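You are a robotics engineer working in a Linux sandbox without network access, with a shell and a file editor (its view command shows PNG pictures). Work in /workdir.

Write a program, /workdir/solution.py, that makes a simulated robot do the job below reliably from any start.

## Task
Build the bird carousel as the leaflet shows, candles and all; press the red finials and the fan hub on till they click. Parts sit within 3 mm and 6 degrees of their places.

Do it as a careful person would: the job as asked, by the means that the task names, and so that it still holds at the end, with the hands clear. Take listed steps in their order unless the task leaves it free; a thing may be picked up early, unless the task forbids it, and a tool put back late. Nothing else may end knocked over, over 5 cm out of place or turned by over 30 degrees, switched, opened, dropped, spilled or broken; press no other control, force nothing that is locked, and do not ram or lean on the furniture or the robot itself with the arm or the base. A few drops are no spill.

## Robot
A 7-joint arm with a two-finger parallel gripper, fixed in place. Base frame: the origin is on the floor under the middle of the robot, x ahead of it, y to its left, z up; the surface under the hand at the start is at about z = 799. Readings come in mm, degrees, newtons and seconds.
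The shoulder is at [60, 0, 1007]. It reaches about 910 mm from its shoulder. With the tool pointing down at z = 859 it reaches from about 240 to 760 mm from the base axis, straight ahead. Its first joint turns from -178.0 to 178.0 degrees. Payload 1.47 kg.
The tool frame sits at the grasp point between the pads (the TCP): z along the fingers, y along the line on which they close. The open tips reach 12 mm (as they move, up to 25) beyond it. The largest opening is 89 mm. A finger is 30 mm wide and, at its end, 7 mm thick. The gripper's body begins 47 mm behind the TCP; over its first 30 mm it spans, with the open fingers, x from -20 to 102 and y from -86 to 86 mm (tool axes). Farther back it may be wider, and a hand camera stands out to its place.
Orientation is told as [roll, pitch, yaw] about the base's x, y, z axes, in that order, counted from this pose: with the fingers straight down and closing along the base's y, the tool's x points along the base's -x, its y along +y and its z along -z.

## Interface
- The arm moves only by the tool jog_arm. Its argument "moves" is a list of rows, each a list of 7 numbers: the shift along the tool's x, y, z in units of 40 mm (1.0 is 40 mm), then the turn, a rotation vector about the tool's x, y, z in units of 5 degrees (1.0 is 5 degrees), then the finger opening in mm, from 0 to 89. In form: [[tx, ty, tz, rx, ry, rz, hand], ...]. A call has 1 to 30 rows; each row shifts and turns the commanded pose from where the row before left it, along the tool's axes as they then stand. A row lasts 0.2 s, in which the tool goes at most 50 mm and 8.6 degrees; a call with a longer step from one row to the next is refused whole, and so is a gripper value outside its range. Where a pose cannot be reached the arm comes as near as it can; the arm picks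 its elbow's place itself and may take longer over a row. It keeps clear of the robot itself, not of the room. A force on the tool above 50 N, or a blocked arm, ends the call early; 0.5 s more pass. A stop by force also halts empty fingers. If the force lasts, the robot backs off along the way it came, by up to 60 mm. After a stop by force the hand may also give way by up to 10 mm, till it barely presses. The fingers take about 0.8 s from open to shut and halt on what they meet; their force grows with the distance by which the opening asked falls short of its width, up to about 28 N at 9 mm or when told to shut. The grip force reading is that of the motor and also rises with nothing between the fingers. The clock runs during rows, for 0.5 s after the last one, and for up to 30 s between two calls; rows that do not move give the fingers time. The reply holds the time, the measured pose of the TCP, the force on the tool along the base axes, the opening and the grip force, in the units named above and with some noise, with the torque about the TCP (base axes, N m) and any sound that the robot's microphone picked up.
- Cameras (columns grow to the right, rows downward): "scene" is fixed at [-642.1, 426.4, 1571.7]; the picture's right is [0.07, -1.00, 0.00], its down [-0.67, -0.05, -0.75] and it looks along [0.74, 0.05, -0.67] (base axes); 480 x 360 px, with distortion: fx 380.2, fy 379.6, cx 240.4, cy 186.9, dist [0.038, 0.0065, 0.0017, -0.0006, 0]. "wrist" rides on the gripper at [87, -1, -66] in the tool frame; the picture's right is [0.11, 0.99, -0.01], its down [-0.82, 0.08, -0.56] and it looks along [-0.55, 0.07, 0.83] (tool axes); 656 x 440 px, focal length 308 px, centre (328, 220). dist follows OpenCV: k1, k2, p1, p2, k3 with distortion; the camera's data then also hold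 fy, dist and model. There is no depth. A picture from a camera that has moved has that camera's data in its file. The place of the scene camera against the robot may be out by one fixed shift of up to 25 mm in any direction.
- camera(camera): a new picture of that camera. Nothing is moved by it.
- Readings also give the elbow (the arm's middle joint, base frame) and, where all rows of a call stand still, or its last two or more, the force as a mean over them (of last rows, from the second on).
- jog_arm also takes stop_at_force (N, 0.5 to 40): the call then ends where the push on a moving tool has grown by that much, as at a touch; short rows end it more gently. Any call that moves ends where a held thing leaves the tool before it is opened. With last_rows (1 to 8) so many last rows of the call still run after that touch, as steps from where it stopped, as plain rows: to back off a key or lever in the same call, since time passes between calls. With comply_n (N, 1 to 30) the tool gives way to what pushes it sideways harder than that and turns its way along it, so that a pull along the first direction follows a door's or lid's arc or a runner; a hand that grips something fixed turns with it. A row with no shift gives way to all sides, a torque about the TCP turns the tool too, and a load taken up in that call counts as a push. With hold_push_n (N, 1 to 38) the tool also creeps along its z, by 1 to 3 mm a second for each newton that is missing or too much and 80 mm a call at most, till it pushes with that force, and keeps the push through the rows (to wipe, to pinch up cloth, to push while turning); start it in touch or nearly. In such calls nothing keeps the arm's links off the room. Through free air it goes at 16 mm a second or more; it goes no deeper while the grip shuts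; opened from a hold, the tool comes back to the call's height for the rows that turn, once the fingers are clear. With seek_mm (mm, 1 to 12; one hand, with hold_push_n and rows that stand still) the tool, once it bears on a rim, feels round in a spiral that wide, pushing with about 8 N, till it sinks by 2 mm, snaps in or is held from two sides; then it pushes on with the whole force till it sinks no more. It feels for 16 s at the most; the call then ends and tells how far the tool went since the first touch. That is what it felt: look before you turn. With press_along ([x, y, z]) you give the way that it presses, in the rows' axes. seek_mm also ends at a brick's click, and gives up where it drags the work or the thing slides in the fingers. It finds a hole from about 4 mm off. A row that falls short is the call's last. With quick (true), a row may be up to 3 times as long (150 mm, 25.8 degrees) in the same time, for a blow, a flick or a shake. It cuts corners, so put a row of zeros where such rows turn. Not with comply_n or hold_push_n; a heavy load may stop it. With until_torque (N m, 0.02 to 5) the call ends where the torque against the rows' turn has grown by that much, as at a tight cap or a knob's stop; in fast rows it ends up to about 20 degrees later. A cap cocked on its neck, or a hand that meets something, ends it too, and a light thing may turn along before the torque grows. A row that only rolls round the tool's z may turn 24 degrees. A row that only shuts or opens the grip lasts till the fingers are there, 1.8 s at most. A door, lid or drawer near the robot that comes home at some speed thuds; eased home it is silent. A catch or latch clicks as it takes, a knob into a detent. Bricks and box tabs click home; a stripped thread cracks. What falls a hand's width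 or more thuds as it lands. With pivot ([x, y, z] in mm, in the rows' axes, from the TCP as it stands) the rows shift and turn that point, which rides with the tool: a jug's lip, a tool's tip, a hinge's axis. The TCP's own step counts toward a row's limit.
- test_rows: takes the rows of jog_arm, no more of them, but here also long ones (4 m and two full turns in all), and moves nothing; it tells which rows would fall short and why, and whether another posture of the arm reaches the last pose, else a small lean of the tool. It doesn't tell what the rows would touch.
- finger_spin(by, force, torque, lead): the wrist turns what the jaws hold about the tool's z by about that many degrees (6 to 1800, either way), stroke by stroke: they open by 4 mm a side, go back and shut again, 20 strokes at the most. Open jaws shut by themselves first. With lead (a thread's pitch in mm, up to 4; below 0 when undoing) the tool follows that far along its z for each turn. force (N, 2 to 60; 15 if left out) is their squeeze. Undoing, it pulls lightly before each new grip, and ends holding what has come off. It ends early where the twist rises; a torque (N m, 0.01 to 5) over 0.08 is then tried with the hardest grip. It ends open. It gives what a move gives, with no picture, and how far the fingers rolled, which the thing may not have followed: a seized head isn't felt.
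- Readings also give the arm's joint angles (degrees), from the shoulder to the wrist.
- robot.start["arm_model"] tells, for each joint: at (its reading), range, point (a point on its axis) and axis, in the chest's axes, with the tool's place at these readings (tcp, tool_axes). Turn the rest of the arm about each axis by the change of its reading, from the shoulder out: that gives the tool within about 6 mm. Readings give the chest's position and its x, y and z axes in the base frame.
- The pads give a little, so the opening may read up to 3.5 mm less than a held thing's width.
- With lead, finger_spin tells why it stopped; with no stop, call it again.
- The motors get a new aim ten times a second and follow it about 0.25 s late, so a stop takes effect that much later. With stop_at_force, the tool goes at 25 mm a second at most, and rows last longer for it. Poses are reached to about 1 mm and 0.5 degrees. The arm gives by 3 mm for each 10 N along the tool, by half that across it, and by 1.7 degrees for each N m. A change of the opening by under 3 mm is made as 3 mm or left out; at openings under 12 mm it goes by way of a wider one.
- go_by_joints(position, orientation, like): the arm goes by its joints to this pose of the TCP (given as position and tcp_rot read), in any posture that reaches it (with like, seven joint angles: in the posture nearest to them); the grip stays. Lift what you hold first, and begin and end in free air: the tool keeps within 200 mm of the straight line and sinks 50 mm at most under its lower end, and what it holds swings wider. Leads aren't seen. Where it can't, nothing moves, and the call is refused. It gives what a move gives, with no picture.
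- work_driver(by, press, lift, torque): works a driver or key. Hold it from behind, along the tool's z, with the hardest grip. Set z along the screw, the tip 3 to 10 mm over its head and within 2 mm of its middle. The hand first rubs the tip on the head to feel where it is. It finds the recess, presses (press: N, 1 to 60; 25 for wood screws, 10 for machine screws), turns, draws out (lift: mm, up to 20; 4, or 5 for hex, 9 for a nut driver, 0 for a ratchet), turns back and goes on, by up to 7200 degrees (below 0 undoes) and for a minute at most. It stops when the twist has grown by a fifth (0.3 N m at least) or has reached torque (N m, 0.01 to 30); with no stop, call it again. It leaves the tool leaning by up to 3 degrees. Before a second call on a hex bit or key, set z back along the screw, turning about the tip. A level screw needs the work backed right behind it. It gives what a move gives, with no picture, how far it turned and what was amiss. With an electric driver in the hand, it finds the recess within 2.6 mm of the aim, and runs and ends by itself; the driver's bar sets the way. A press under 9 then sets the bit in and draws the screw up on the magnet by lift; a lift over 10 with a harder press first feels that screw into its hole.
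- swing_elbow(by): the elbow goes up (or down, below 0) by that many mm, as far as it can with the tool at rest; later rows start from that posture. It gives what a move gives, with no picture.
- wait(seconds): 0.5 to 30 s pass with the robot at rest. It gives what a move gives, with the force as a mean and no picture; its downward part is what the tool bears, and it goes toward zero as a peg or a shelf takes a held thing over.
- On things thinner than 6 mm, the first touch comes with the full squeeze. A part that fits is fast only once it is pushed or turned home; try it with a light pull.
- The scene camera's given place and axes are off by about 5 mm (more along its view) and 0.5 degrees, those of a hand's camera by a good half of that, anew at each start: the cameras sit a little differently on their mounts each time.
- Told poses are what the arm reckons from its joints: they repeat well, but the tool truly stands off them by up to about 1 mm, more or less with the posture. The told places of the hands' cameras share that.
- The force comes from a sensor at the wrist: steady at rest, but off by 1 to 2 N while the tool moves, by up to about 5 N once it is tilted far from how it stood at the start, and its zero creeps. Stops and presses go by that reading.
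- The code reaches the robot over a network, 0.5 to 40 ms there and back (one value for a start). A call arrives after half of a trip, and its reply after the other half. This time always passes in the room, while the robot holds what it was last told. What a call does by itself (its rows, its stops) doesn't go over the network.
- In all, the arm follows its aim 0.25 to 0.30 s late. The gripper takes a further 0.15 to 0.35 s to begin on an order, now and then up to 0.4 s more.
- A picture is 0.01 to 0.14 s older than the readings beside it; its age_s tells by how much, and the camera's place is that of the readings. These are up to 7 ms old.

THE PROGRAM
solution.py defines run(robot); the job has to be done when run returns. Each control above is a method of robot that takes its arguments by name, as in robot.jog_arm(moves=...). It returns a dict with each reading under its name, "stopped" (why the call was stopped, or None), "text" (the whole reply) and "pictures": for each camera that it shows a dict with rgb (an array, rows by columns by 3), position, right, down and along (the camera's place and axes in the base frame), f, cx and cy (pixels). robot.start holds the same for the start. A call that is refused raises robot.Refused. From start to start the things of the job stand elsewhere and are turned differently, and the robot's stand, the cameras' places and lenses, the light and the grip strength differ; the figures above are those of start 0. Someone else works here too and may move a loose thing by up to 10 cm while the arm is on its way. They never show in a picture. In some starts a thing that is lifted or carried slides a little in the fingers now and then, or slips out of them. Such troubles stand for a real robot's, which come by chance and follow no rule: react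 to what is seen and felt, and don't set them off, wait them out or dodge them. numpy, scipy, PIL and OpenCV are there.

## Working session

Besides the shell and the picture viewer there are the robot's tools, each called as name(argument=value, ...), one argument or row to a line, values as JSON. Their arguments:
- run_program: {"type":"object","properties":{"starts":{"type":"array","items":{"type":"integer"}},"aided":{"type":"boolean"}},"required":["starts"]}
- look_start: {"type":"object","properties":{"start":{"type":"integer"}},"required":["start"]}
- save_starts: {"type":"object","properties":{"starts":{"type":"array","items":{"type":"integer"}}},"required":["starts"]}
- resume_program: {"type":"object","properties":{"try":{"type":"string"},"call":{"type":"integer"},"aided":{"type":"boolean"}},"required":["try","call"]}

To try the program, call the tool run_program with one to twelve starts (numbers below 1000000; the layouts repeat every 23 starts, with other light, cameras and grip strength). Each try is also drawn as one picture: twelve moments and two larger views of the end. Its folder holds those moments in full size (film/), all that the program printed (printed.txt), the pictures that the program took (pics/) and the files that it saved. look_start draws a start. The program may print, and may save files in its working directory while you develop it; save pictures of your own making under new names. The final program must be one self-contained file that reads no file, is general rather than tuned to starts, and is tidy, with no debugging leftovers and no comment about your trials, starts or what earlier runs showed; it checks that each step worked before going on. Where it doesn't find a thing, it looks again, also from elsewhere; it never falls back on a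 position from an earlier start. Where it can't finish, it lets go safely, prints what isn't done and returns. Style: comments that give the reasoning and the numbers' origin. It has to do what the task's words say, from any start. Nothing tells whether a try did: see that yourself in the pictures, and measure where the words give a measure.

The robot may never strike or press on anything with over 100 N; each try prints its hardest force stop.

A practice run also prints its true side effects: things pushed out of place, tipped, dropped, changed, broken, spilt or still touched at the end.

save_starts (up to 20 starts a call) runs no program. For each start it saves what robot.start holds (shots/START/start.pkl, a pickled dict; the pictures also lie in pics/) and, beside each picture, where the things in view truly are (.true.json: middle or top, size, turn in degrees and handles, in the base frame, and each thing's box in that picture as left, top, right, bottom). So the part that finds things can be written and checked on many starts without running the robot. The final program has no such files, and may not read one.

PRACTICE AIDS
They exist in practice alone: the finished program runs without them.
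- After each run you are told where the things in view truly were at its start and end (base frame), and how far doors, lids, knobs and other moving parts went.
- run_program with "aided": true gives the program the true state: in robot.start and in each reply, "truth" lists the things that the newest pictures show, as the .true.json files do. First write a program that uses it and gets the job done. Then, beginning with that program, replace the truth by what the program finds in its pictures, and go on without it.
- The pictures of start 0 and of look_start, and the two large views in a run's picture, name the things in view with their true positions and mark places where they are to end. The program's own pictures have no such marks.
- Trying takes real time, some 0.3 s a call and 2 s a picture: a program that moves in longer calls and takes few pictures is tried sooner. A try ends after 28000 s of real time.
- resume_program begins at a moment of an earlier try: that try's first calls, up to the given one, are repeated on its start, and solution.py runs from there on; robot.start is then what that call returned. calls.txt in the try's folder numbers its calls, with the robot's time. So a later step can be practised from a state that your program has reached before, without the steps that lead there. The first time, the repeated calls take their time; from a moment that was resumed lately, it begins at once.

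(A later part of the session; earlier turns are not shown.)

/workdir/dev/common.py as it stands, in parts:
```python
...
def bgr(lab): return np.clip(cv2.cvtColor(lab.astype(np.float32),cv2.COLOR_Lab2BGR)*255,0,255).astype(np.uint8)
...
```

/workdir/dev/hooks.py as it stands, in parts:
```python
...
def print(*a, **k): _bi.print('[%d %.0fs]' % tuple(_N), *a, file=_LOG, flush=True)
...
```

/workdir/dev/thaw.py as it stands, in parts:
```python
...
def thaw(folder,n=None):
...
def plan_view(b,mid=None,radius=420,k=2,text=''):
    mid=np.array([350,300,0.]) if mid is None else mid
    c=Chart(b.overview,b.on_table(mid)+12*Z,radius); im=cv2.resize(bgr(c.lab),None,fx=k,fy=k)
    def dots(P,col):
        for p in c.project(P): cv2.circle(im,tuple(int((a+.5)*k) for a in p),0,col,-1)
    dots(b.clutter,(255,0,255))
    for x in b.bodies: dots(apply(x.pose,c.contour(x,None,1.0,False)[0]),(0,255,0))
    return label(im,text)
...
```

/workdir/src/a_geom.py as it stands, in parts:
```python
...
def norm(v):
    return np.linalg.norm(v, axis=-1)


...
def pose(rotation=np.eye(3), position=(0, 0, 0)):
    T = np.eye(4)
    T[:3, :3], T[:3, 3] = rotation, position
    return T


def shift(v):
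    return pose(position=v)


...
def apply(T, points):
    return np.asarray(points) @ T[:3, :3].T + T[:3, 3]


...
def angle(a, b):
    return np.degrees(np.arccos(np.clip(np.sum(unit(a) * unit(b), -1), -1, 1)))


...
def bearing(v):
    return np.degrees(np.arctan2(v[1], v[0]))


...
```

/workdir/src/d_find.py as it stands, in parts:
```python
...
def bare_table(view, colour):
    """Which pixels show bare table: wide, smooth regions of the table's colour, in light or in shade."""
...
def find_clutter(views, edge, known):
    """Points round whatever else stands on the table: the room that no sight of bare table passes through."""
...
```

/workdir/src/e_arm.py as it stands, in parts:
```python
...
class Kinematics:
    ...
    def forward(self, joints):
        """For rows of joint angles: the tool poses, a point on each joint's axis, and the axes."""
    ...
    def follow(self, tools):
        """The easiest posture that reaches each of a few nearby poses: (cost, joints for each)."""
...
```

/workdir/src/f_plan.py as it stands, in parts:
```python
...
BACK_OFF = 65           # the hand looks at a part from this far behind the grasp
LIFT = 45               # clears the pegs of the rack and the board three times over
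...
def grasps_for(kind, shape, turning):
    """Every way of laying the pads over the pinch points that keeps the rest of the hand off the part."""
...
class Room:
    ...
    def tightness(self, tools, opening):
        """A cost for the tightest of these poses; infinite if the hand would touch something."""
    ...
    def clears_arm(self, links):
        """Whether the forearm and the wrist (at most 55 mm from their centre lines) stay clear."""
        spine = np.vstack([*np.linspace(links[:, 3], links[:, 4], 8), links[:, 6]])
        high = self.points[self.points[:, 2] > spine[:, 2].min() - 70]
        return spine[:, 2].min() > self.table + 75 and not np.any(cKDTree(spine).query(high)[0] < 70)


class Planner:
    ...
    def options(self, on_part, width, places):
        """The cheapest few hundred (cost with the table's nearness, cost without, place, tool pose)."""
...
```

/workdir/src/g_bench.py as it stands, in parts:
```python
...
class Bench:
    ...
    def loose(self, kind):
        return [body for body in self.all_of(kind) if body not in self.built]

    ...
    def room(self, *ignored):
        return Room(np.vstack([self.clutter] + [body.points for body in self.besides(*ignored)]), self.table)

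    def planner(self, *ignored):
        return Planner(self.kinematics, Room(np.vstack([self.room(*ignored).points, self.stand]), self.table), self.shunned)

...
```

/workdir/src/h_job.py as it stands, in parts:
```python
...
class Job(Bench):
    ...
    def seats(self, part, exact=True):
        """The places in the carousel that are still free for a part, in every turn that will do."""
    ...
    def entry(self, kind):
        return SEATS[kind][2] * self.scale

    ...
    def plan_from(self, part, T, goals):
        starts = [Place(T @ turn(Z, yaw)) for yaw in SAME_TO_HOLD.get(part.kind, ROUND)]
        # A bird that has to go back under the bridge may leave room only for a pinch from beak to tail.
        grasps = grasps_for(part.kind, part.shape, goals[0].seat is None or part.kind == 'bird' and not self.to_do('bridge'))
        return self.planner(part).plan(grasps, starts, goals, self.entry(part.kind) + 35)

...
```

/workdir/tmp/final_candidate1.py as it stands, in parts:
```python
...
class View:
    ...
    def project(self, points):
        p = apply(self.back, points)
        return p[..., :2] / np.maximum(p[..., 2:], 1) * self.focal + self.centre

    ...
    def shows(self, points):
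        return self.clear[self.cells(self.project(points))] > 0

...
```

```bash
cd /workdir && cat > dev/t_b58.py <<'E'
exec(open('/workdir/dev/thaw.py').read())
b=thaw('046_start58',165)
cv2.imwrite('tmp/m.png',plan_view(b,np.array([200,400,0.]),400,1.2))
part=b.loose('bird')[0]
goals=b.seats(part,False)
print([ (g.pose[:3,3].round(),bearing(g.pose[:3,0])) for g in goals])
pl=b.planner(part)
import collections
G=grasps_for('bird',part.shape,False)
print(len(G))
res=collections.Counter()
for g in G:
    opts=pl.options(g.settled,g.width,goals)
    if not opts: res['noopt']+=1; continue
    least,cost,place,tool=opts[0]
    if pl.room.tightness([tool],g.width+4)==np.inf: res['tight0']+=1; continue
    way=[tool @ shift(-back * Z) for back in (0, 15, 35, BACK_OFF)]
    rise=b.entry('bird')+35
    if pl.room.tightness(way,g.width+4)==np.inf: res['tightway']+=1; continue
    if pl.room.tightness([shift(up * Z) @ tool for up in (20, LIFT, rise)],g.width+4)==np.inf: res['tightup']+=1; continue
    strain,j=b.kinematics.follow([tool,way[-1],shift(rise*Z)@tool])
    if strain==np.inf: res['ik']+=1; continue
    if not pl.room.clears_arm(b.kinematics.forward(j)[1]): res['arm']+=1; continue
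    res['ok']+=1; print(g.pose[:3,2].round(2),g.pose[:3,0].round(2),g.cost,strain)
print(res)
C=b.clutter
print(C[:,2].max()-b.table,len(C))
hi=C[C[:,2]>b.table+120]
print(collections.Counter(map(tuple,(hi[:,:2]/50).round().astype(int)*50)))
E
python dev/t_b58.py
```

```text
[(array([205., 379., 837.]), np.float64(-171.8136775269072))]
1008
Counter({'noopt': 563, 'tight0': 445})
275.0000000000001 85604
Counter({(np.int64(-250), np.int64(850)): 639, (np.int64(450), np.int64(750)): 621, (np.int64(0), np.int64(850)): 516, (np.int64(450), np.int64(800)): 509, (np.int64(400), np.int64(650)): 458, (np.int64(800), np.int64(100)): 452, (np.int64(850), np.int64(50)): 446, (np.int64(450), np.int64(700)): 446, (np.int64(50), np.int64(850)): 443, (np.int64(800), np.int64(600)): 438, (np.int64(550), np.int64(800)): 437, (np.int64(950), np.int64(50)): 435, (np.int64(600), np.int64(450)): 427, (np.int64(700), np.int64(300)): 425, (np.int64(-100), np.int64(750)): 411, (np.int64(300), np.int64(650)): 405, (np.int64(750), np.int64(650)): 401, (np.int64(500), np.int64(600)): 396, (np.int64(550), np.int64(500)): 394, (np.int64(-50), np.int64(850)): 388, (np.int64(400), np.int64(850)): 377, (np.int64(0), np.int64(600)): 376, (np.int64(900), np.int64(450)): 376, (np.int64(50), np.int64(950)): 369, (np.int64(-150), np.int64(800)): 365, (np.int64(100), np.int64(800)): 363, (np.int64(250), np.int64(700)): 356, (np.int64(300), np.int64(900)): 356, (np.int64(900), np.int64(0)): 355, (np.int64(0), np.int64(650)): 349, (np.int64(950), np.int64(300)): 348, (np.int64(-150), np.int64(650)): 346, (np.int64(700), np.int64(250)): 343, (np.int64(700), np.int64(200)): 339, (np.int64(350), np.int64(900)): 339, (np.int64(950), np.int64(350)): 338, (np.int64(-250), np.int64(800)): 336, (np.int64(650), np.int64(350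)): 333, (np.int64(850), np.int64(550)): 333, (np.int64(700), np.int64(700)): 330, (np.int64(750), np.int64(150)): 316, (np.int64(-50), np.int64(700)): 312, (np.int64(-250), np.int64(650)): 307, (np.int64(500), np.int64(650)): 307, (np.int64(200), np.int64(750)): 305, (np.int64(350), np.int64(650)): 304, (np.int64(850), np.int64(500)): 304, (np.int64(900), np.int64(400)): 302, (np.int64(650), np.int64(400)): 301, (np.int64(150), np.int64(950)): 300, (np.int64(600), np.int64(750)): 300, (np.int64(-100), np.int64(850)): 299, (np.int64(0), np.int64(800)): 299, (np.int64(-200), np.int64(650)): 292, (np.int64(150), np.int64(750)): 292, (np.int64(-300), np.int64(700)): 286, (np.int64(100), np.int64(950)): 284, (np.int64(250), np.int64(900)): 277, (np.int64(-100), np.int64(650)): 275, (np.int64(-50), np.int64(600)): 273, (np.int64(550), np.int64(550)): 273, (np.int64(700), np.int64(150)): 268, (np.int64(1000), np.int64(200)): 267, (np.int64(1000), np.int64(100)): 260, (np.int64(650), np.int64(750)): 260, (np.int64(500), np.int64(850)): 256, (np.int64(200), np.int64(950)): 255, (np.int64(0), np.int64(700)): 251, (np.int64(650), np.int64(700)): 245, (np.int64(-200), np.int64(800)): 244, (np.int64(1000), np.int64(150)): 237, (np.int64(-200), np.int64(850)): 224, (np.int64(-100), np.int64(900)): 222, (np.int64(450), np.int64(850)): 220, (np.int64(700), np.int64(650)): 220, (np.int64(150), np.int64(800)): 217, (np.int64(200), np.int64(700)): 194, (np.int64(1000), np.int64(250)): 194, (np.int64(600), np.int64(800)): 193, (np.int64(-50), np.int64(800)): 192, (np.int64(400), np.int64(900)): 191, (np.int64(-250), np.int64(750)): 190, (np.int64(100), np.int64(850)): 189, (np.int64(0), np.int64(900)): 187, (np.int64(-50), np.int64(900)): 186, (np.int64(900), np.int64(50)): 161, (np.int64(-150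), np.int64(750)): 160, (np.int64(50), np.int64(900)): 160, (np.int64(400), np.int64(700)): 160, (np.int64(950), np.int64(250)): 160, (np.int64(500), np.int64(700)): 160, (np.int64(800), np.int64(550)): 160, (np.int64(950), np.int64(100)): 159, (np.int64(250), np.int64(650)): 159, (np.int64(600), np.int64(400)): 159, (np.int64(500), np.int64(550)): 158, (np.int64(-300), np.int64(750)): 156, (np.int64(-50), np.int64(650)): 140, (np.int64(-50), np.int64(750)): 136, (np.int64(750), np.int64(100)): 135, (np.int64(700), np.int64(350)): 130, (np.int64(750), np.int64(600)): 130, (np.int64(-300), np.int64(650)): 126, (np.int64(-100), np.int64(600)): 120, (np.int64(-50), np.int64(550)): 117, (np.int64(800), np.int64(150)): 101, (np.int64(900), np.int64(150)): 101, (np.int64(750), np.int64(300)): 101, (np.int64(900), np.int64(200)): 101, (np.int64(750), np.int64(350)): 101, (np.int64(800), np.int64(350)): 101, (np.int64(350), np.int64(750)): 101, (np.int64(700), np.int64(450)): 101, (np.int64(300), np.int64(800)): 101, (np.int64(650), np.int64(500)): 101, (np.int64(900), np.int64(300)): 101, (np.int64(350), np.int64(800)): 101, (np.int64(700), np.int64(500)): 101, (np.int64(550), np.int64(650)): 101, (np.int64(900), np.int64(350)): 101, (np.int64(400), np.int64(800)): 101, (np.int64(750), np.int64(500)): 101, (np.int64(350), np.int64(850)): 101, (np.int64(700), np.int64(550)): 101, (np.int64(600), np.int64(650)): 101, (np.int64(500), np.int64(800)): 101, (np.int64(-200), np.int64(700)): 100, (np.int64(-150), np.int64(700)): 100, (np.int64(-200), np.int64(750)): 100, (np.int64(850), np.int64(100)): 100, (np.int64(750), np.int64(200)): 100, (np.int64(900), np.int64(100)): 100, (np.int64(750), np.int64(250)): 100, (np.int64(850), np.int64(200)): 100, (np.int64(300), np.int64(700)): 100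, (np.int64(250), np.int64(750)): 100, (np.int64(200), np.int64(800)): 100, (np.int64(850), np.int64(250)): 100, (np.int64(350), np.int64(700)): 100, (np.int64(700), np.int64(400)): 100, (np.int64(250), np.int64(800)): 100, (np.int64(200), np.int64(850)): 100, (np.int64(950), np.int64(200)): 100, (np.int64(600), np.int64(500)): 100, (np.int64(150), np.int64(900)): 100, (np.int64(900), np.int64(250)): 100, (np.int64(750), np.int64(400)): 100, (np.int64(250), np.int64(850)): 100, (np.int64(600), np.int64(550)): 100, (np.int64(200), np.int64(900)): 100, (np.int64(550), np.int64(600)): 100, (np.int64(850), np.int64(350)): 100, (np.int64(850), np.int64(400)): 100, (np.int64(800), np.int64(450)): 100, (np.int64(650), np.int64(600)): 100, (np.int64(550), np.int64(700)): 100, (np.int64(500), np.int64(750)): 100, (np.int64(800), np.int64(500)): 100, (np.int64(700), np.int64(600)): 100, (np.int64(650), np.int64(650)): 100, (np.int64(550), np.int64(750)): 100, (np.int64(-250), np.int64(700)): 99, (np.int64(-100), np.int64(700)): 99, (np.int64(850), np.int64(150)): 99, (np.int64(800), np.int64(200)): 99, (np.int64(800), np.int64(250)): 99, (np.int64(950), np.int64(150)): 99, (np.int64(150), np.int64(850)): 99, (np.int64(100), np.int64(900)): 99, (np.int64(800), np.int64(300)): 99, (np.int64(300), np.int64(750)): 99, (np.int64(650), np.int64(450)): 99, (np.int64(850), np.int64(300)): 99, (np.int64(800), np.int64(400)): 99, (np.int64(400), np.int64(750)): 99, (np.int64(750), np.int64(450)): 99, (np.int64(300), np.int64(850)): 99, (np.int64(650), np.int64(550)): 99, (np.int64(600), np.int64(600)): 99, (np.int64(850), np.int64(450)): 99, (np.int64(750), np.int64(550)): 99, (np.int64(600), np.int64(700)): 99, (np.int64(900), np.int64(500)): 95, (np.int64(950), np.int64(400)): 93, (np.int64(250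), np.int64(950)): 62, (np.int64(100), np.int64(450)): 50, (np.int64(100), np.int64(400)): 31, (np.int64(-250), np.int64(900)): 31, (np.int64(800), np.int64(50)): 31, (np.int64(350), np.int64(300)): 28, (np.int64(150), np.int64(450)): 26, (np.int64(300), np.int64(250)): 25, (np.int64(350), np.int64(350)): 17, (np.int64(-100), np.int64(550)): 10, (np.int64(-150), np.int64(600)): 10, (np.int64(350), np.int64(200)): 6, (np.int64(350), np.int64(150)): 2, (np.int64(300), np.int64(300)): 2, (np.int64(250), np.int64(250)): 1, (np.int64(300), np.int64(350)): 1, (np.int64(700), np.int64(100)): 1})
```

```bash
cd /workdir && cat src/g_bench.py
```

```text
# ---------------------------------------------------------------------------------------------
# The bench: what is where, and moving about and looking without touching anything
# ---------------------------------------------------------------------------------------------

PARTS = {'turntable': 1, 'bird': 2, 'candle': 4, 'pillar': 2, 'bridge': 1, 'finial': 2, 'hub': 1, 'vane': 6}
TOLD_TABLE = 799        # from the robot's description; the true height is within 10 mm of it
ALOFT = 330             # at this height over the table the hand clears the carousel by its own length
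# How far a part may be off in its seat, by the play of its pegs and the arm's own error of about
# half a millimetre: (mm sideways, mm up, degrees of lean, degrees of turn).
PLAY = {'base': (0.7, 0.4, 0.05, 0.4), 'turntable': (0.5, 0.3, 1, 4), 'bird': (0.5, 0.3, 0.5, 4),
        'candle': (0.4, 0.3, 1, 0), 'pillar': (0.4, 0.3, 0.3, 0), 'bridge': (0.7, 0.4, 0.2, 0.5),
        'finial': (0.7, 0.4, 0.3, 0), 'hub': (1.2, 0.4, 0.4, 4), 'vane': (0.5, 0.4, 4, 3)}
# (radius, bearing) from the shoulder of overlapping views from above, covering the arm's side of the table.
SURVEY = [(400, b) for b in (-5, 20, 45, 70, 95)] + [(600, b) for b in (85, 66, 47, 28, 9, -10)] + [(520, -26)]


class Bench:
    def __init__(self, robot):
        self.arm, self.kinematics = Arm(robot), Kinematics(robot.start)
        self.mount_error, self.table, self.scale = np.eye(4), TOLD_TABLE, 1.0
        self.shapes, self.bodies, self.built, self.clutter = {}, [], [], np.zeros((0, 3))
        self.base = self.edge = self.held = self.taken_at = None
        self.hold = self.first_hold = None      # the held part's pose in the tool frame, now and when it was taken
        self.overview, self.shunned = [], []
        self.gone = []          # (kind, place) of parts that were last seen there
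        self.idle = 0           # steps since the last one that put a part in its place
        self.stale = False      # whether something has turned out not to be as the overview shows
        # The arm's own foot, and the mast beside it on the robot's stand (placed from the scene camera's view).
        stand = Shape([lathe([(65, -250), (65, 60)]), lathe([(42, -250), (42, 550)], (-200, 180, 0))])
        self.stand = self.kinematics.shoulder + stand.skin(15)[0]

    def all_of(self, kind):
        return [body for body in self.bodies if body.kind == kind]

    def loose(self, kind):
        return [body for body in self.all_of(kind) if body not in self.built]

    def besides(self, *parts):
        return [body for body in self.bodies if body not in (*parts, self.held)]

    def on_table(self, point):
        return np.array([point[0], point[1], self.table])

    def inland(self, points):
        """How far points are from the table's edge; below 0 they are over the floor."""
        return apply(inv(self.edge), points)[..., 0]

    def room(self, *ignored):
        return Room(np.vstack([self.clutter] + [body.points for body in self.besides(*ignored)]), self.table)

    def planner(self, *ignored):
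        return Planner(self.kinematics, Room(np.vstack([self.room(*ignored).points, self.stand]), self.table), self.shunned)

    def look(self):
        picture = self.arm.picture()
        tool = told_camera(picture) @ inv(self.arm.mount)
        return View(picture, tool, self.arm.gap, self.mount_error, self.held and self.held.moved(tool @ self.hold))

    def aiming(self, target, distance, side, lean):
        """The tool pose that centres a target, with the camera on the given side (a bearing) of the hand.

        At a `lean` of 0 the fingers point straight down, at 33 the camera does.
        """
        T = turn(Z, side + 180) @ pose(FINGERS_DOWN) @ turn(Y, lean) @ pose(self.arm.mount[:3, :3])
        return shift(target - distance * T[:3, 2]) @ T @ inv(self.arm.mount)

    def load(self, opening):
        """The box round the held part in the tool frame, or else that between the fingers, where nothing may pass."""
        if self.held is None:
            return (-15, -opening / 2, -47), (15, opening / 2, 25)
        corners = apply(self.hold, self.held.shape.corners)
        corners = np.vstack([corners, corners * (1, -1, 1)])
        return corners.min(0), corners.max(0)

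    def travel(self, tool, joints):
        arm, planner = self.arm, Planner(self.kinematics, self.room(), [])
        opening = max(arm.opening, arm.gap)
        for _ in range(5):
            route = planner.route((arm.tool, arm.joints), (tool, joints), opening, self.load(opening))
            if route:
                break
            # Higher up there is more room, and on its way the arm may find itself an easier posture.
            arm.jog(shift(np.clip(self.table + ALOFT - arm.tool[2, 3], 0, 60) * Z) @ arm.tool, step=5, stop_at_force=5)
        else:
            raise Trouble('there is no clear way for the arm')
        first, stops = route
        if apart(arm.tool, first)[0] > 2:
            arm.move(first, step=30)
        for stop in stops:
            arm.swing_to(*stop)
        arm.move(tool, step=10)     # at 50 mm/s, a stop at 50 N that acts 0.25 s late stays under 100 N

    def back_away(self):
        """Draw the hand out of a tight spot, upward or along its fingers, whichever has more room."""
        arm, room = self.arm, self.planner().room
        if room.spare(arm.tool, arm.gap) < 2:
            ways = [shift(LIFT * Z) @ arm.tool] + [arm.tool @ shift(-BACK_OFF * Z)] * (self.held is None)
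            arm.jog(max(ways, key=lambda T: sum(min(room.spare(between(arm.tool, T, t), arm.gap), 1) for t in (0.2, 0.5, 1))),
                    step=5, stop_at_force=15)

    def carry_inland(self):
        """Before a held part is raised, take it away from the table's edge, as far as there is room."""
        arm, room = self.arm, self.room()
        lacking = 140 - self.inland(apply(arm.tool @ self.hold, self.held.shape.middle))    # as far as the base stands
        for length, rise in itertools.product(np.arange(lacking, 20, -20), (10, 50)):
            way = [shift(t * (length * self.edge[:3, 0] + rise * Z)) @ arm.tool for t in np.linspace(0.1, 1, 10)]
            if all(room.spare(tool, arm.gap, self.load(arm.gap)) > 0.8 for tool in way):
                return arm.move(way[-1], step=10)

    def look_at(self, target, distance, sides=range(0, 360, 30), leans=(33, 10)):
        """A list of one picture, from the handiest of the given directions; empty if none leaves room."""
        arm, planner, options = self.arm, self.planner(), []
        opening = arm.opening if self.held else WIDE_OPEN       # open fingers hide the least
        for side, lean in itertools.product(sides, leans):
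            tool = self.aiming(target, distance, side, lean)
            if planner.room.spare(tool, opening, self.load(opening)) > 1.5:
                strain, joints = self.kinematics.follow([tool])
                if strain < 1.5 and planner.room.clears_arm(self.kinematics.forward(joints)[1]):
                    options.append((strain + np.abs(joints[0] - arm.joints).max() / 100, (tool, joints[0])))
        if not options:
            return []
        self.travel(*cheapest(options))
        if arm.opening != opening:
            arm.grip(opening)
        return [self.look()]

    def look_round_carousel(self):
        middle, facing = apply(self.base.pose, 110 * Z), bearing(self.base.middle - self.kinematics.shoulder)
        views = self.look_at(middle, 290, leans=(25,))
        for side in (-110, 0, 110):
            views += self.look_at(middle, 290, facing + side + np.array([-20, 0, 20]), (-25, -10))
        return views

    def come_to(self, tool, joints):
        """Go to a pose by way of one beside it; the two pictures together tell depth."""
        room, opening, options = self.planner().room, self.arm.opening, []
        for offset in ((0, 70, -25), (0, -70, -25), (0, 80, -70), (0, -80, -70), (-60, 0, -50), (0, 0, -50)):
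            beside = tool @ shift(offset)
            (solved,), (reached,) = self.kinematics.solve([beside], joints)
            spare = min(room.spare(between(tool, beside, t), opening, self.load(opening)) for t in (0.25, 0.5, 0.75, 1))
            if reached and spare > 0.8 and np.abs(solved - joints).max() < 50:
                safety = beside[2, 3] + self.inland(beside[:3, 3]) * (self.held is not None)
                options.append((self.kinematics.strain(solved) + len(options) / 4 - safety / 200, (beside, solved)))
        if not options:
            self.travel(tool, joints)
            return [self.look()]
        self.travel(*cheapest(options))
        first = self.look()
        self.arm.move(tool)
        return [first, self.look()]

    def overlook(self):
        """Picture the whole table from 400 mm up, where the fingers clear all that stands on it."""
        arm, foot = self.arm, self.on_table(self.kinematics.shoulder)
        arm.move(self.planner().raised(arm.tool, arm.joints, self.table + ALOFT)[0])
        arm.opening, self.overview = WIDE_OPEN, []
        for radius, side in SURVEY:
            tool = frame(-Z, heading(side + 90), foot + radius * heading(side) + 400 * Z) @ turn(Z, 180) @ inv(arm.mount)
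            if not self.overview:
                arm.swing_to([tool], self.kinematics.follow([tool])[1])
            arm.move(tool, step=45)
            self.overview.append(self.look())
        return self.atlas()

    def atlas(self):
        return Atlas(self.overview, self.on_table(self.kinematics.shoulder) + 380 * heading(40), 600, self.edge)

    def calibrate(self, T, scale, views):
        T, self.scale, self.mount_error, match = calibrate(T, scale, views)
        if match < 0.3:
            raise Trouble('the base was not found')
        self.table = T[2, 3]
        self.shapes = {kind: Shape(solids, self.scale) for kind, solids in SOLIDS.items()}
        self.base = Body('base', self.shapes['base'], T)
        self.bodies, self.built = [self.base], [self.base]
        for view in self.overview + views:
            view.correct(self.mount_error)
        self.edge = find_table_edge(self.overview, T[:3, 3], self.on_table(self.kinematics.shoulder))

    def survey(self):
        """Find the base, calibrate the camera on it, then find the parts and the clutter."""
        atlas = self.overlook()
        T, scale = find_base(self.overview, atlas.middle, 400)
        views = nearest_views(self.overview, T[:3, 3], 6)
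        self.calibrate(T, scale, views)
        # The camera's place on the hand shows only when the hand turns and leans about a fixed thing.
        self.clutter = find_clutter(self.overview, self.edge, self.bodies)
        self.add_found(('turntable', 'candle', 'pillar'))
        facing, views = bearing(T[:3, 3] - self.kinematics.shoulder), views[:3]
        for side, lean in ((-130, 0), (-85, -15), (-45, 15), (0, -20), (45, 15), (85, -15), (130, 0)):
            for distance in (185, 230, 280):
                more = self.look_at(self.base.middle, distance, [facing + side], (lean,))
                views += more
                if more:
                    break
        self.calibrate(self.base.pose, self.scale, views)
        self.find_loose()

    def survey_again(self):
        """Keep what is still in its place, and find the rest afresh."""
        atlas = self.overlook()
        if not self.refit(self.base, nearest_views(self.overview, self.base.middle, 5)):
            self.find_base_again(atlas)
        self.bodies = [body for body in self.bodies if body in self.built or body.kind in HOLES
                       or self.refit(body, nearest_views(self.overview, body.middle, 4))]
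        self.find_loose()
        self.stale = False

    def find_base_again(self, atlas):
        near = Atlas(atlas.views, self.on_table(self.base.middle), 130)
        before, views = self.base.pose, nearest_views(atlas.views, self.base.middle, 5)
        for _, body in search('base', self.base.shape, USUAL_RESTS['base'], 2, near, []):
            # The base looks the same turned half round; it will have turned the lesser way.
            self.carry(self.base, cheapest([(apart(T, before)[1], T) for T in (body.pose, body.pose @ turn(Z, 180))]))
            if self.refit(self.base, views):
                return
        self.carry(self.base, before)
        raise Trouble('the base was not found')

    def add_found(self, kinds):
        whole = self.atlas()
        for kind in kinds:
            # From above a pillar is a mere dark dot, so it is sought where the candles stand.
            candles = [body.middle for body in self.all_of('rack') or self.loose('candle') if kind == 'pillar']
            atlas = Atlas(self.overview, self.on_table(np.mean(candles, 0)), 120) if candles else whole
            rests = all_rests(kind) if self.last_seen(kind) else USUAL_RESTS[kind]
            found = self.candidates(kind, rests, self.missing(kind), atlas)
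            self.bodies += [body for score, body in found if score > RECOGNISED]

    def add_board(self, kind, kinds_in_it):
        """A board's edges are soft and much hidden, so it is placed by the parts that stand in its holes."""
        feet = [self.on_table(body.pose[:3, 3])
                for name in kinds_in_it for body in self.loose(name) if body.pose[2, 2] > 0.99]
        holes, known = HOLES[kind] * self.scale, self.all_of(kind)
        boards = [Body(kind, self.shapes[kind], shift(a) @ turn(Z, bearing(b - a) - bearing(q - p)) @ shift(-p))
                  for a, b in itertools.combinations(feet, 2) for p, q in itertools.permutations(holes, 2)
                  if abs(norm(b - a) - norm(q - p)) < 3]

        def merit(board):
            filled = sum(norm(apply(board.pose, holes) - foot).min() < 3 for foot in feet)
            views = nearest_views(self.overview, board.middle, 4)
            return filled + (2 if board in known else sweep(board, views, lattice(2, 2)).max())

        if boards:
            self.bodies = self.besides(*known) + [max(known + boards, key=merit)]

    def missing(self, kind):
        return PARTS.get(kind, 1) - len(self.all_of(kind))

    def last_seen(self, kind):
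        return [place for other, place in self.gone if other == kind]

    def candidates(self, kind, rests, count, atlas):
        """Like search, leaving out places at which a closer look has shown no such part."""
        empty = self.last_seen(kind)
        found = search(kind, self.shapes[kind], rests, count + len(empty), atlas, self.bodies) if count else []
        return [(score, body) for score, body in found if all(norm(body.middle - place) > 5 for place in empty)][:count]

    def find_loose(self):
        self.add_found(PARTS)
        self.add_board('rack', ('candle', 'pillar'))
        self.add_board('board', ('vane',))
        self.clutter = find_clutter(self.overview, self.edge, self.bodies)

    def lose(self, part):
        self.bodies, self.built = self.besides(part), [body for body in self.built if body is not part]
        self.gone.append((part.kind, part.middle))

    def hunt(self, kind):
        """Look closely for a missing part: where it was last seen, then wherever the overview hints at one."""
        if any(self.find_near(kind, place, 120, True) for place in self.last_seen(kind)[-1:]):
            return
        # Beyond the reach of the upright hand, the overview shows too little of what stands in its way.
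        hints = [hint.middle for _, hint in self.candidates(kind, all_rests(kind), 3, self.atlas())
                 if norm((hint.middle - self.kinematics.shoulder)[:2]) < 780]
        if not any(self.find_near(kind, hint, 40, self.idle > 3) for hint in hints):
            self.stale = True
            raise Trouble(f'a {kind} was not found')

    def find_near(self, kind, place, radius, fallen):
        """Look down on a patch from three sides for a part that lies there in any way; add it if it is there."""
        place = self.on_table(place)
        distance = radius / 2 + 180 + max(self.shapes[kind].high[2], 30)     # the fingers must clear it, were it on end
        sides = 40 * self.idle + np.array([0, 120, 240])       # not the same three each time
        views = [view for side in sides for view in self.look_at(place + 60 * heading(side), distance)]
        atlas = Atlas(views or self.overview, place, radius, self.edge)
        found = search(kind, self.shapes[kind], all_rests(kind), 1, atlas, self.bodies)
        if fallen and all(score < RECOGNISED + 0.08 for score, _ in found):
            # Among so many guesses, chance matches come out better by up to 0.08; but the longer
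            # nothing else turns up, the likelier it is that the best of them is the part.
            doubt = max(0.08 - 0.015 * max(self.idle - 2, 0), 0)
            found += [(score - doubt, body) for score, body in search_askew(kind, self.shapes[kind], atlas, self.bodies)]
        score, body = max(found, key=lambda pair: pair[0], default=(0, None))
        if score <= RECOGNISED:
            return self.find_near(kind, body.middle, 40, fallen) if score > 0.2 and radius > 40 else None
        if kind == 'vane':
            body.pose = peg_side(body, atlas.views, self.bodies)
        elif kind == 'pillar' and body.pose[2, 2] < 0.995:
            body.pose = long_peg_end(body, atlas.views)
        self.bodies.append(body)
        self.clutter = self.clutter[cKDTree(body.points).query(self.clutter)[0] > 20]
        return body

    def look_afresh(self, part, radius):
        """Forget how a part lies, and find it again from close by."""
        self.lose(part)
        found = self.find_near(part.kind, part.middle, radius, radius > 30)
        if found is None:
            self.stale = True
            raise Trouble(f'a {part.kind} is not where it was')
        self.gone.pop()
        return found

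    def refit(self, body, views):
        """Correct a body's pose from close-ups. Returns whether it is still there."""
        lean, rise = PLAY[body.kind][2], 3 if body.kind == 'vane' else 0.3
        freedoms = [(PLAY[body.kind], body.pose)] * (body in self.built) + [((4, rise, lean, 8), shift(body.middle))]
        # Upright turned parts look the same from every side; so does the turntable with both its pins covered.
        plain = (body.kind in ('candle', 'pillar', 'finial') and body.pose[2, 2] > 0.9
                 or sum(bird.parent is body for bird in self.all_of('bird')) == 2)
        # Round outlines match in any turn, which would hold the fit back from a bird's tail or the bare hub's holes.
        bare = not any(other.parent is body for other in self.built)
        turns = {'bird': (0, -10, 10, -20, 20), 'hub': (0, -15, 15, 30)}.get(body.kind, (0,)) if bare else (0,)
        for (side, rise, lean, yaw), axes in freedoms:
            T, match = max((fit(body.moved(body.pose @ turn(Z, a)), views, self.besides(body),
                                (side, side, rise, lean, lean, 0 if plain else yaw), axes, (4 + side, 4, 3, 2, 1.3, 1, 1))
                            for a in turns), key=lambda result: result[1])
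            if match > RECOGNISED:
                self.carry(body, T)
                return True
        return False

    def confirm(self, body, views):
        """Refit a body; it has to be there in the newest view of its place too, for it may be moved at any time."""
        def match(thing):
            showing = [view for view in views if view.shows(thing.points).mean() > 0.3] or views
            return fit(thing, showing[-1:], self.besides(thing), [0.5] * 6, reaches=(2, 1))[1]

        # What is built onto it may hide most of it, but then vouches for it.
        if not (self.refit(body, views) and match(body) > 0.25
                or any(match(rider) > RECOGNISED for rider in self.built if rider.parent is body)):
            self.stale = True
            if body not in self.built:
                self.lose(body)
            raise Trouble(f'a {body.kind} is not where it was')

    def carry(self, body, T):
        """Move a body to pose T, and all that is built on it along with it."""
        for other in self.built:
            if other.parent is body:
                self.carry(other, T @ inv(body.pose) @ other.pose)
        body.pose = T

    def find_pins(self, turntable, views):
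        """Turn the turntable's pose so that its pins lie on the two opposite spots that differ most from the disc."""
        circle = apply(turntable.pose, [apply(turn(Z, a), PINS[0] + (PIN_TOP - 4) * Z) * self.scale for a in range(360)])
        spindle = Body('spindle', Shape([lathe([(10, 0), (10, 90), (6, SPINDLE_TOP + 4)])], self.scale), turntable.pose)
        odd = np.zeros(360)
        for view in views:
            colours, clear = sample(view.lab, view.project(circle)[None])[0], view.shows(circle)
            for body in self.besides(turntable) + view.in_front + [spindle]:
                clear &= ~body.hides(view.eye, circle)
            clear = ndimage.minimum_filter(clear, 9, mode='wrap')
            odd += np.minimum(norm(colours - ndimage.median_filter(colours, (45, 1), mode='wrap')), 20) * clear
        yaw = np.argmax(ndimage.gaussian_filter(odd[:180] + odd[180:], 3, mode='wrap'))
        turntable.pose = turntable.pose @ turn(Z, wrap(yaw, 180))

    def find_spin(self, turntable, views):
        """Follow the turntable, which spins at a touch, by the birds and vanes that ride on it."""
        riders = [body for body in self.built if body.kind in ('bird', 'vane')]
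        if not riders:
            return self.find_pins(turntable, views)

        def match(yaw):
            motion = turntable.pose @ turn(Z, yaw) @ inv(turntable.pose)
            return np.mean([sweep(body.moved(motion @ body.pose), views, lattice(1.1, 1)).max() for body in riders])

        def refined(yaw):
            axes = turntable.pose @ turn(Z, yaw)
            moved = [body.moved(axes @ inv(turntable.pose) @ body.pose) for body in riders]
            poses, matches = zip(*(fit(body, views, self.besides(*riders) + [other for other in moved if other is not body],
                                       (0.3, 0.3, 0.3, 0.3, 0.3, 4), axes, (3, 2, 1)) for body in moved))
            yaws = [np.degrees(rotvec(T @ inv(body.pose))[2]) for T, body in zip(poses, moved)]
            weights = np.array(matches) ** 4
            return -sum(matches), axes @ turn(Z, yaws @ weights / (weights.sum() + 0.01))

        (cost, T), found = refined(0), refined(max(range(-180, 180, 3), key=lambda yaw: match(yaw) - abs(yaw) / 2000))
        return self.carry(turntable, cheapest([(cost - 0.1, T), found]))

    def refit_carousel(self, views):
        self.refit(self.base, views)
        for body in self.built:
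            if body.kind == 'turntable':
                self.find_spin(body, views)

    def ways_to_sit(self, part, tool):
        """Axes in the pads' plane, and the turns out of that plane that the held part may have taken."""
        across = tool[:3, 1] @ part.pose[:3, :3]
        if part.kind not in ('bird', 'vane') or abs(across[0]) > 0.5:
            return tool @ shift(15 * Z), [np.eye(4)]
        middle = apply(part.pose, (STEM if part.kind == 'vane' else BREAST) * self.scale)
        axes = frame(np.cross(part.pose[:3, 0], tool[:3, 1]), part.pose[:3, 0], middle)
        if part.kind == 'bird':     # its round body rolls on the pads till its foot or its tail meets one
            return axes, [turn(Z, yaw) @ turn(X, roll) for yaw in range(-16, 17, 8) for roll in (-6, 0, 6)]
        # A vane's stem can only be rolled as the finger gap allows, which reads 0.3 mm wide.
        rolls = np.arange(0, 180, 3)
        misfit = np.abs(stem_width(rolls) * self.scale + 0.3 - self.arm.gap)
        rolls = wrap(bearing(across[1:]) - rolls[misfit < misfit.min() + 0.45], 180)
        return axes, [turn(X, roll) for roll in rolls if abs(roll) < 55]

    def refit_held(self, view):
        """See how the part sits in the fingers: it can slide and swivel in the plane of the pads."""
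        part = self.held.moved(view.tool @ self.first_hold)
        pads, turns = self.ways_to_sit(part, view.tool)
        roll, yaw = {'bird': (2, 3), 'vane': (2, 0.5)}.get(part.kind, (0.3, 0.5))
        view.in_front.pop()
        T, match = fit(part, [view], self.besides(), (0.4, 0.7, 0.3, roll, 0.7, yaw), pads)
        slides, guesses = lattice(12, 1)[:, [0, 2, 1]] @ pads[:3, :3].T, []
        for out_of_plane, swivel in itertools.product(turns, range(-24, 25, 3)):
            rolled = part.moved(pads @ out_of_plane @ inv(pads) @ part.pose)
            turned = part.moved(pads @ turn(Y, swivel) @ inv(pads) @ rolled.pose)
            costs = norm(slides) / 150 + abs(swivel) / 300 - sweep(turned, [view], slides)
            guesses.append((costs.min(), rolled, shift(slides[costs.argmin()]) @ turned.pose))
        for _, rolled, guess in sorted(guesses, key=lambda entry: entry[0])[:5]:
            slid, better = fit(rolled, [view], self.besides(), (1, 0.7, 2, roll, 5, yaw), pads, (4, 3, 2, 1.3, 1, 1), guess)
            # Depth shows poorly in one picture, so only a shift in the picture counts as a slide.
            pixels = norm(view.project(part.moved(slid).points) - view.project(part.moved(T).points)).max()
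            if better > match + 0.03 and pixels > 4:
                T, match = slid, better
                self.first_hold = inv(view.tool) @ T
        self.hold = inv(view.tool) @ T
        view.in_front.append(self.held.moved(T))
        return match
```

View /workdir/tmp/m.png

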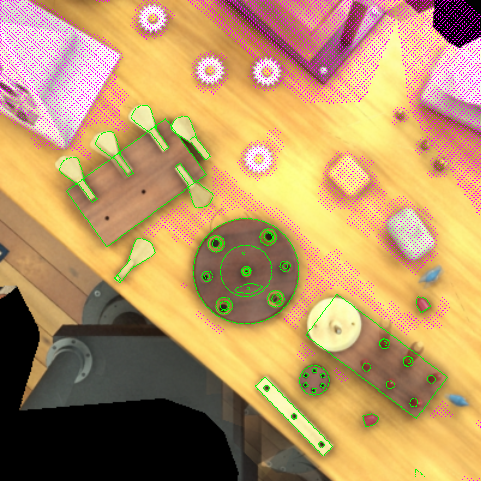

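```bash
cd /workdir && grep -n "def find_clutter" -A75 src/d_find.py
```

```text
229:def find_clutter(views, edge, known):
230-    """Points round whatever else stands on the table: the room that no sight of bare table passes through."""
231-    cell, top = 5, 280          # the leaflet's stand, the tallest thing about, is 250 mm high
232-    ground = apply(edge, np.arange(15, 750, cell)[:, None, None] * X + np.arange(-750, 750, cell)[:, None] * Y)
233-    colour = np.median(np.vstack([view.lab[view.cells(view.project(ground))][view.shows(ground)] for view in views]), 0)
234-    votes = []
235-    for view in views:
236-        telling = view.clear.copy()
237-        for body in known:
238-            view.paint(telling, apply(body.pose, body.shape.corners), 0)
239-        view.paint(telling, apply(edge, [(8, -2000, 0), (8, 2000, 0), (-2000, 0, 0)]), 0)
240-        # A sight of table outweighs three of something unknown; known things and the floor count a
241-        # little against clutter, and the shadows beside them not at all.
242-        votes.append(np.where(bare_table(view, colour), -3.2, cv2.erode(telling, np.ones((17, 17))))
243-                     - 0.6 * (view.clear > telling))
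244-    solid = np.zeros((*ground.shape[:2], top // cell), bool)
245-    standing = np.ones(ground.shape[:2], bool)
246-    for k in range(1, top // cell):
247-        total = sum(vote[view.cells(view.project(ground[standing] + k * cell * Z))] for view, vote in zip(views, votes))
248-        standing[standing] = total >= (0 if k > 1 else 0.5)
249-        solid[..., k] = ndimage.binary_opening(standing, np.ones((2, 2)))
250-    # Grain and stains give low specks; real things reach 20 mm somewhere.
251-    solid = ndimage.binary_propagation(solid & (np.arange(top // cell) * cell >= 20), mask=solid)
252-    # At the back, which the views do not pass over, a big thing's wooden parts may pass for table.
253-    # It counts as solid to the top, within its outline and 10 mm round it for what overhangs.
254-    at_back = np.uint8(solid[..., 1] & (apply(inv(edge), ground)[..., 0] > 450))
255-    for outline in cv2.findContours(at_back, cv2.RETR_EXTERNAL, cv2.CHAIN_APPROX_SIMPLE)[0]:
256-        if cv2.minEnclosingCircle(outline)[1] * cell > 70:
257-            hull = cv2.fillConvexPoly(0 * at_back, cv2.convexHull(outline), 1)
258-            solid[ndimage.distance_transform_edt(1 - hull) * cell <= 10] = True
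259-    i, j, k = np.nonzero(solid & ~ndimage.binary_erosion(solid))
260-    return ground[i, j] + np.outer(k * cell, Z)
```

```bash
cd /workdir && grep -n "def bare_table" -A16 src/d_find.py; cat > dev/t_b58.py <<'E'
exec(open('/workdir/dev/thaw.py').read())
b=thaw('046_start58',165)
part=b.loose('bird')[0]
goals=b.seats(part,False)
C=b.clutter
near=norm((C-b.base.middle)[:,:2])<220
import collections
hi=C[near&(C[:,2]>b.table+60)]
cells=collections.defaultdict(float)
for p in hi: k=tuple((p[:2]/40).round().astype(int)*40); cells[k]=max(cells[k],p[2]-b.table)
print({(int(k[0]),int(k[1])):int(v) for k,v in cells.items()})
for top in (300,150,100,60,30):
    b.clutter=C[~near|(C[:,2]<b.table+top)]
    p=b.plan_from(part,part.pose,goals); print(top,p and p.cost)
ground = apply(b.edge, np.arange(15, 750, 5)[:, None, None] * X + np.arange(-750, 750, 5)[:, None] * Y)
colour = np.median(np.vstack([view.lab[view.cells(view.project(ground))][view.shows(ground)] for view in b.overview]), 0)
ims=[]
for v in b.overview[2:4]+b.overview[6:8]:
    im=bgr(v.lab); m=bare_table(v,colour); im2=im.copy(); im2[~m.astype(bool)]//=3
    ims.append(cv2.resize(im2,None,fx=.8,fy=.8))
cv2.imwrite('tmp/m.png',np.vstack([np.hstack(ims[:2]),np.hstack(ims[2:])]))
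E
python dev/t_b58.py
```

```text
214:def bare_table(view, colour):
215-    """Which pixels show bare table: wide, smooth regions of the table's colour, in light or in shade."""
216-    lab = cv2.GaussianBlur(view.lab, (0, 0), 1.2)
217-    shade = (lab[..., 0] + 16) / (colour[0] + 16)
218-    tint = (lab[..., 1] + 1j * lab[..., 2]) / (colour[1] + 1j * colour[2]) / shade
219-    leeway = np.where(view.light[..., 0] > 0.93, 1.7, 1)       # overexposed red bends the colour
220-    unlike = np.maximum(abs(np.angle(tint, deg=True)) / 12, abs(abs(tint) - 1) / 0.35) / leeway
221-    slope = np.hypot(*(norm(cv2.Sobel(lab, -1, k, 1 - k, scale=1 / 8)) for k in (1, 0)))
222-    smooth = cv2.erode(np.uint8((unlike < np.where(shade > 1.03, 1.8, 1)) & (shade > 0.5) & (slope < 1.8)), np.ones((3, 3)))
223-    # Narrow necks are cut first, or the table would leak onto the top of a block of the same colour.
224-    core = cv2.erode(smooth, np.ones((9, 9)))
225-    _, regions, stats, _ = cv2.connectedComponentsWithStats(core, connectivity=4)
226-    return cv2.dilate(core * (stats[regions, cv2.CC_STAT_AREA] > 1600), np.ones((19, 19))) * smooth * view.clear > 0
227-
228-
229-def find_clutter(views, edge, known):
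230-    """Points round whatever else stands on the table: the room that no sight of bare table passes through."""
{(80, 400): 130, (80, 440): 150, (120, 400): 135, (280, 240): 65, (280, 280): 145, (120, 440): 135, (320, 280): 110, (160, 440): 140, (320, 320): 155, (160, 480): 90, (200, 440): 80, (360, 320): 110, (320, 360): 125, (200, 480): 80, (360, 360): 80, (400, 320): 75, (320, 400): 65, (400, 440): 115, (360, 440): 120, (360, 480): 120, (400, 480): 115, (360, 520): 85}
300 None
150 None
100 7.753807738680731
60 7.753807738680731
30 7.753807738680731
```

View /workdir/tmp/m.png

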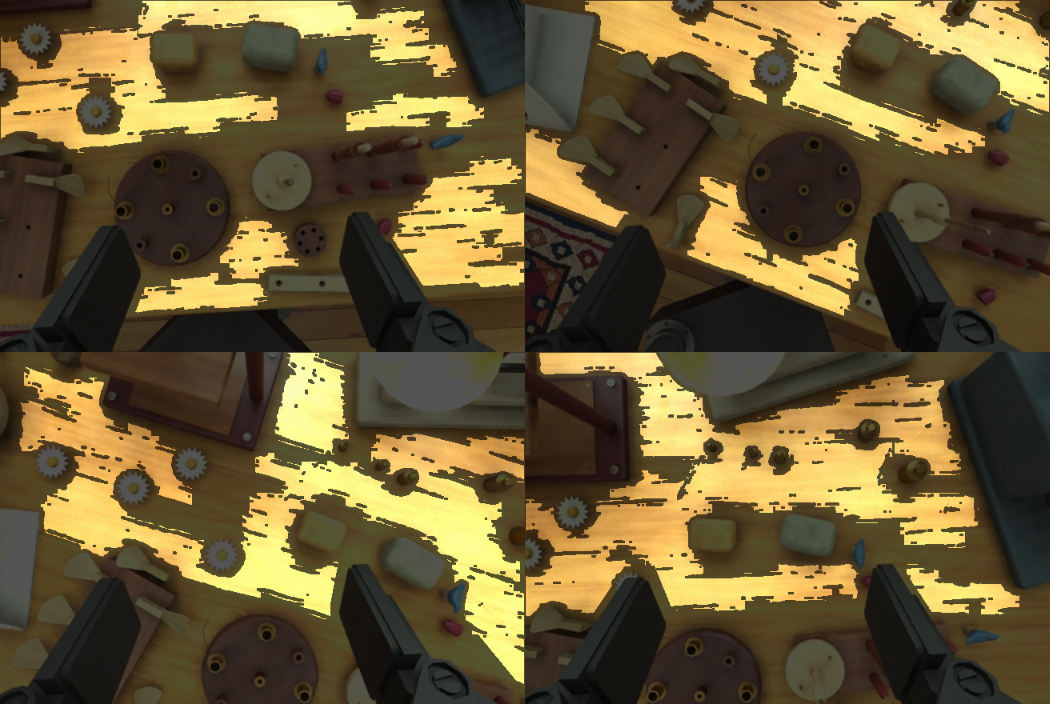

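```bash
cd /workdir; cat > dev/t_ph.py <<'E'
exec(open('/workdir/dev/thaw.py').read())
import os,sys
runs={}
for f in sorted(glob.glob('/workdir/runs/0[34]*_start*')):
    if glob.glob(f+'/overview*.pkl') and min(int(g.split('overview')[-1][:-4]) for g in glob.glob(f+'/overview*.pkl'))<45: runs[int(f.split('start')[-1])]=f.split('/')[-1]
if __name__=='__main__' and len(sys.argv)==1:
  for s,r in sorted(runs.items()):
    b=thaw(r)
    ground = apply(b.edge, np.arange(15, 750, 5)[:, None, None] * X + np.arange(-750, 750, 5)[:, None] * Y)
    colour = np.median(np.vstack([view.lab[view.cells(view.project(ground))][view.shows(ground)] for view in b.overview]), 0)
    S=[];B=[]
    for view in b.overview:
        lab = cv2.GaussianBlur(view.lab, (0, 0), 1.2)
        slope = np.hypot(*(norm(cv2.Sobel(lab, -1, k, 1 - k, scale=1 / 8)) for k in (1, 0)))
        shade = (lab[..., 0] + 16) / (colour[0] + 16)
        tint = (lab[..., 1] + 1j * lab[..., 2]) / (colour[1] + 1j * colour[2]) / shade
        leeway = np.where(view.light[..., 0] > 0.93, 1.7, 1)
        unlike = np.maximum(abs(np.angle(tint, deg=True)) / 12, abs(abs(tint) - 1) / 0.35) / leeway
        like=(unlike < np.where(shade > 1.03, 1.8, 1)) & (shade > 0.5)&(view.clear>0)
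        S.append(np.percentile(slope[like],[50,75])); B.append(bare_table(view,colour).sum()/like.sum())
    C=find_clutter(b.overview,b.edge,b.bodies)
    near=C[norm((C-b.base.middle)[:,:2])<230]
    print(s,s%23,r[:3],colour.round(),'slope',np.median(S,0).round(2),'bare %.2f'%np.median(B),'near>60:',(near[:,2]>b.table+60).sum(),'>100:',(near[:,2]>b.table+100).sum())
E
python dev/t_ph.py
```

```text
58 12 046 [81.  6. 48.] slope [0.99 1.72] bare 0.46 near>60: 1670 >100: 514
```

```bash
cd /workdir && ls runs/*/overview*.pkl | awk -F/ '{print $2":"$3}' | sed 's/overview//; s/.pkl//' | tr '\n' ' ' | cut -c1-2500; df -h /workdir | tail -1
```

```text
015_start1:59 015_start3:60 016_start3:342 017_start3:342 018_start3:342 018_start3:455 019_start3:342 019_start3:434 019_start3:461 020_start3:342 020_start3:441 021_start19:62 021_start4:63 021_start8:62 022_start0:450 022_start0:63 022_start1:62 022_start10:326 022_start10:362 022_start10:57 022_start2:521 022_start2:62 022_start4:50 022_start7:53 023_start0:63 023_start11:65 023_start2:62 023_start7:54 023_start8:64 023_start9:60 024_start0:63 024_start11:64 024_start2:526 024_start2:62 024_start2:644 024_start7:529 024_start7:57 024_start7:595 024_start7:662 024_start7:730 024_start7:796 024_start7:864 024_start7:932 024_start7:999 024_start8:1031 024_start8:1074 024_start8:1119 024_start8:1162 024_start8:1207 024_start8:1251 024_start8:1294 024_start8:63 024_start8:810 024_start8:855 024_start8:898 024_start8:943 024_start8:987 024_start9:1041 024_start9:194 024_start9:274 024_start9:346 024_start9:426 024_start9:507 024_start9:585 024_start9:60 024_start9:658 024_start9:731 024_start9:806 024_start9:892 024_start9:966 025_start7:461 025_start7:528 025_start7:594 025_start7:660 025_start7:728 025_start7:796 026_start2:692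 026_start2:884 027_start8:767 028_start8:767 029_start8:767 030_start8:767 030_start8:811 031_start12:242 031_start12:313 031_start12:385 031_start12:469 031_start12:49 031_start3:109 031_start3:214 031_start3:62 031_start5:378 031_start5:60 031_start5:961 031_start6:127 031_start6:201 031_start6:60 031_start7:1026 031_start7:1110 031_start7:1185 031_start7:1270 031_start7:1354 031_start7:1431 031_start7:1487 031_start7:1568 031_start7:1653 031_start7:55 031_start7:878 031_start7:953 031_start9:63 032_start6:173 032_start6:203 033_start12:242 033_start12:312 033_start12:382 034_start12:242 035_start12:319 036_start13:56 036_start14:1290 036_start14:458 036_start14:495 036_start14:62 036_start14:917 036_start15:386 036_start15:453 036_start15:64 036_start16:55 036_start16:816 036_start17:60 036_start18:57 037_start14:917 038_start19:64 038_start2:127 038_start2:62 038_start20:499 038_start20:59 038_start21:422 038_start21:58 038_start22:56 038_start5:60 039_start0:131 039_start0:61 039_start12:1109 039_start12:1136 039_start12:1163 039_start12:1192 039_start12:1219 039_start12:1249 039_start12:1279 039_start12:1307 039_start12:1335 039_start12:1366 039_start12:1394 039_start12:1425 039_start12:49 039_start12:578 039_start12:652 039_start12:693 039_start12:803 039_start12:94 039_start6:104 039_start6:166 039_start6:260 039_start6:313 
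/dev/vda        252G   15G   67G  19% /
```

```bash
cd /workdir && sed -i "s/\*.pkl'))<45/*.pkl'))<75/; s#runs/0\[34\]\*_start#runs/0[234]*_start#" dev/t_ph.py && python dev/t_ph.py
```

```text
0 0 039 [60. 14. 24.] slope [0.69 1.14] bare 0.78 near>60: 88 >100: 0
1 1 044 [67. 27. 29.] slope [0.82 1.47] bare 0.62 near>60: 66 >100: 0
2 2 038 [56. 10. 19.] slope [0.58 1.02] bare 0.78 near>60: 103 >100: 0
3 3 044 [66. -4. 39.] slope [0.75 1.37] bare 0.65 near>60: 20 >100: 0
4 4 044 [64.  1. 41.] slope [0.68 1.29] bare 0.67 near>60: 99 >100: 0
5 5 038 [70. 21. 26.] slope [0.75 1.35] bare 0.62 near>60: 111 >100: 1
6 6 039 [65. 20. 31.] slope [0.78 1.38] bare 0.66 near>60: 68 >100: 0
7 7 039 [68. 21. 33.] slope [0.84 1.46] bare 0.61 near>60: 328 >100: 47
8 8 039 [62.  8. 31.] slope [0.64 1.08] bare 0.73 near>60: 46 >100: 0
9 9 044 [60. -3. 29.] slope [0.58 1.06] bare 0.75 near>60: 188 >100: 20
10 10 044 [59. 14. 30.] slope [0.7  1.34] bare 0.72 near>60: 65 >100: 0
11 11 044 [69. 13. 34.] slope [0.78 1.48] bare 0.53 near>60: 53 >100: 4
12 12 039 [60.  1. 33.] slope [0.71 1.21] bare 0.73 near>60: 23 >100: 0
13 13 036 [56. 10. 38.] slope [0.75 1.31] bare 0.72 near>60: 59 >100: 0
14 14 036 [68.  7. 41.] slope [0.76 1.5 ] bare 0.62 near>60: 67 >100: 0
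15 15 036 [61.  8. 43.] slope [0.74 1.31] bare 0.66 near>60: 11 >100: 0
16 16 036 [66. 17. 18.] slope [0.69 1.13] bare 0.78 near>60: 7 >100: 0
17 17 036 [59. 15. 30.] slope [0.69 1.23] bare 0.72 near>60: 0 >100: 0
18 18 036 [76. 19. 25.] slope [0.92 1.61] bare 0.52 near>60: 182 >100: 13
19 19 038 [62. 20. 47.] slope [0.79 1.4 ] bare 0.71 near>60: 12 >100: 0
20 20 038 [59. 15. 24.] slope [0.74 1.23] bare 0.67 near>60: 31 >100: 0
21 21 038 [68. 14. 30.] slope [0.79 1.35] bare 0.63 near>60: 94 >100: 0
22 22 038 [60. 18. 37.] slope [0.71 1.24] bare 0.70 near>60: 204 >100: 0
24 1 045 [64.  8. 45.] slope [0.76 1.38] bare 0.71 near>60: 47 >100: 0
26 3 045 [62. 13. 26.] slope [0.74 1.28] bare 0.66 near>60: 0 >100: 0
27 4 045 [70. 18. 25.] slope [0.75 1.29] bare 0.70 near>60: 82 >100: 0
29 6 045 [59. 22. 23.] slope [0.69 1.17] bare 0.76 near>60: 39 >100: 0
35 12 045 [68.  6. 21.] slope [0.75 1.25] bare 0.69 near>60: 23 >100: 0
46 0 045 [72. 18. 25.] slope [0.82 1.35] bare 0.66 near>60: 41 >100: 0
50 4 046 [73.  6. 47.] slope [0.77 1.43] bare 0.63 near>60: 113 >100: 0
55 9 046 [57. 11. 31.] slope [0.69 1.23] bare 0.68 near>60: 101 >100: 0
56 10 046 [56.  3. 40.] slope [0.66 1.2 ] bare 0.71 near>60: 31 >100: 0
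58 12 046 [81.  6. 48.] slope [0.99 1.72] bare 0.46 near>60: 1670 >100: 514
60 14 046 [69.  9. 49.] slope [0.81 1.48] bare 0.69 near>60: 75 >100: 0
69 0 046 [61. 18. 42.] slope [0.76 1.34] bare 0.64 near>60: 41 >100: 0
```

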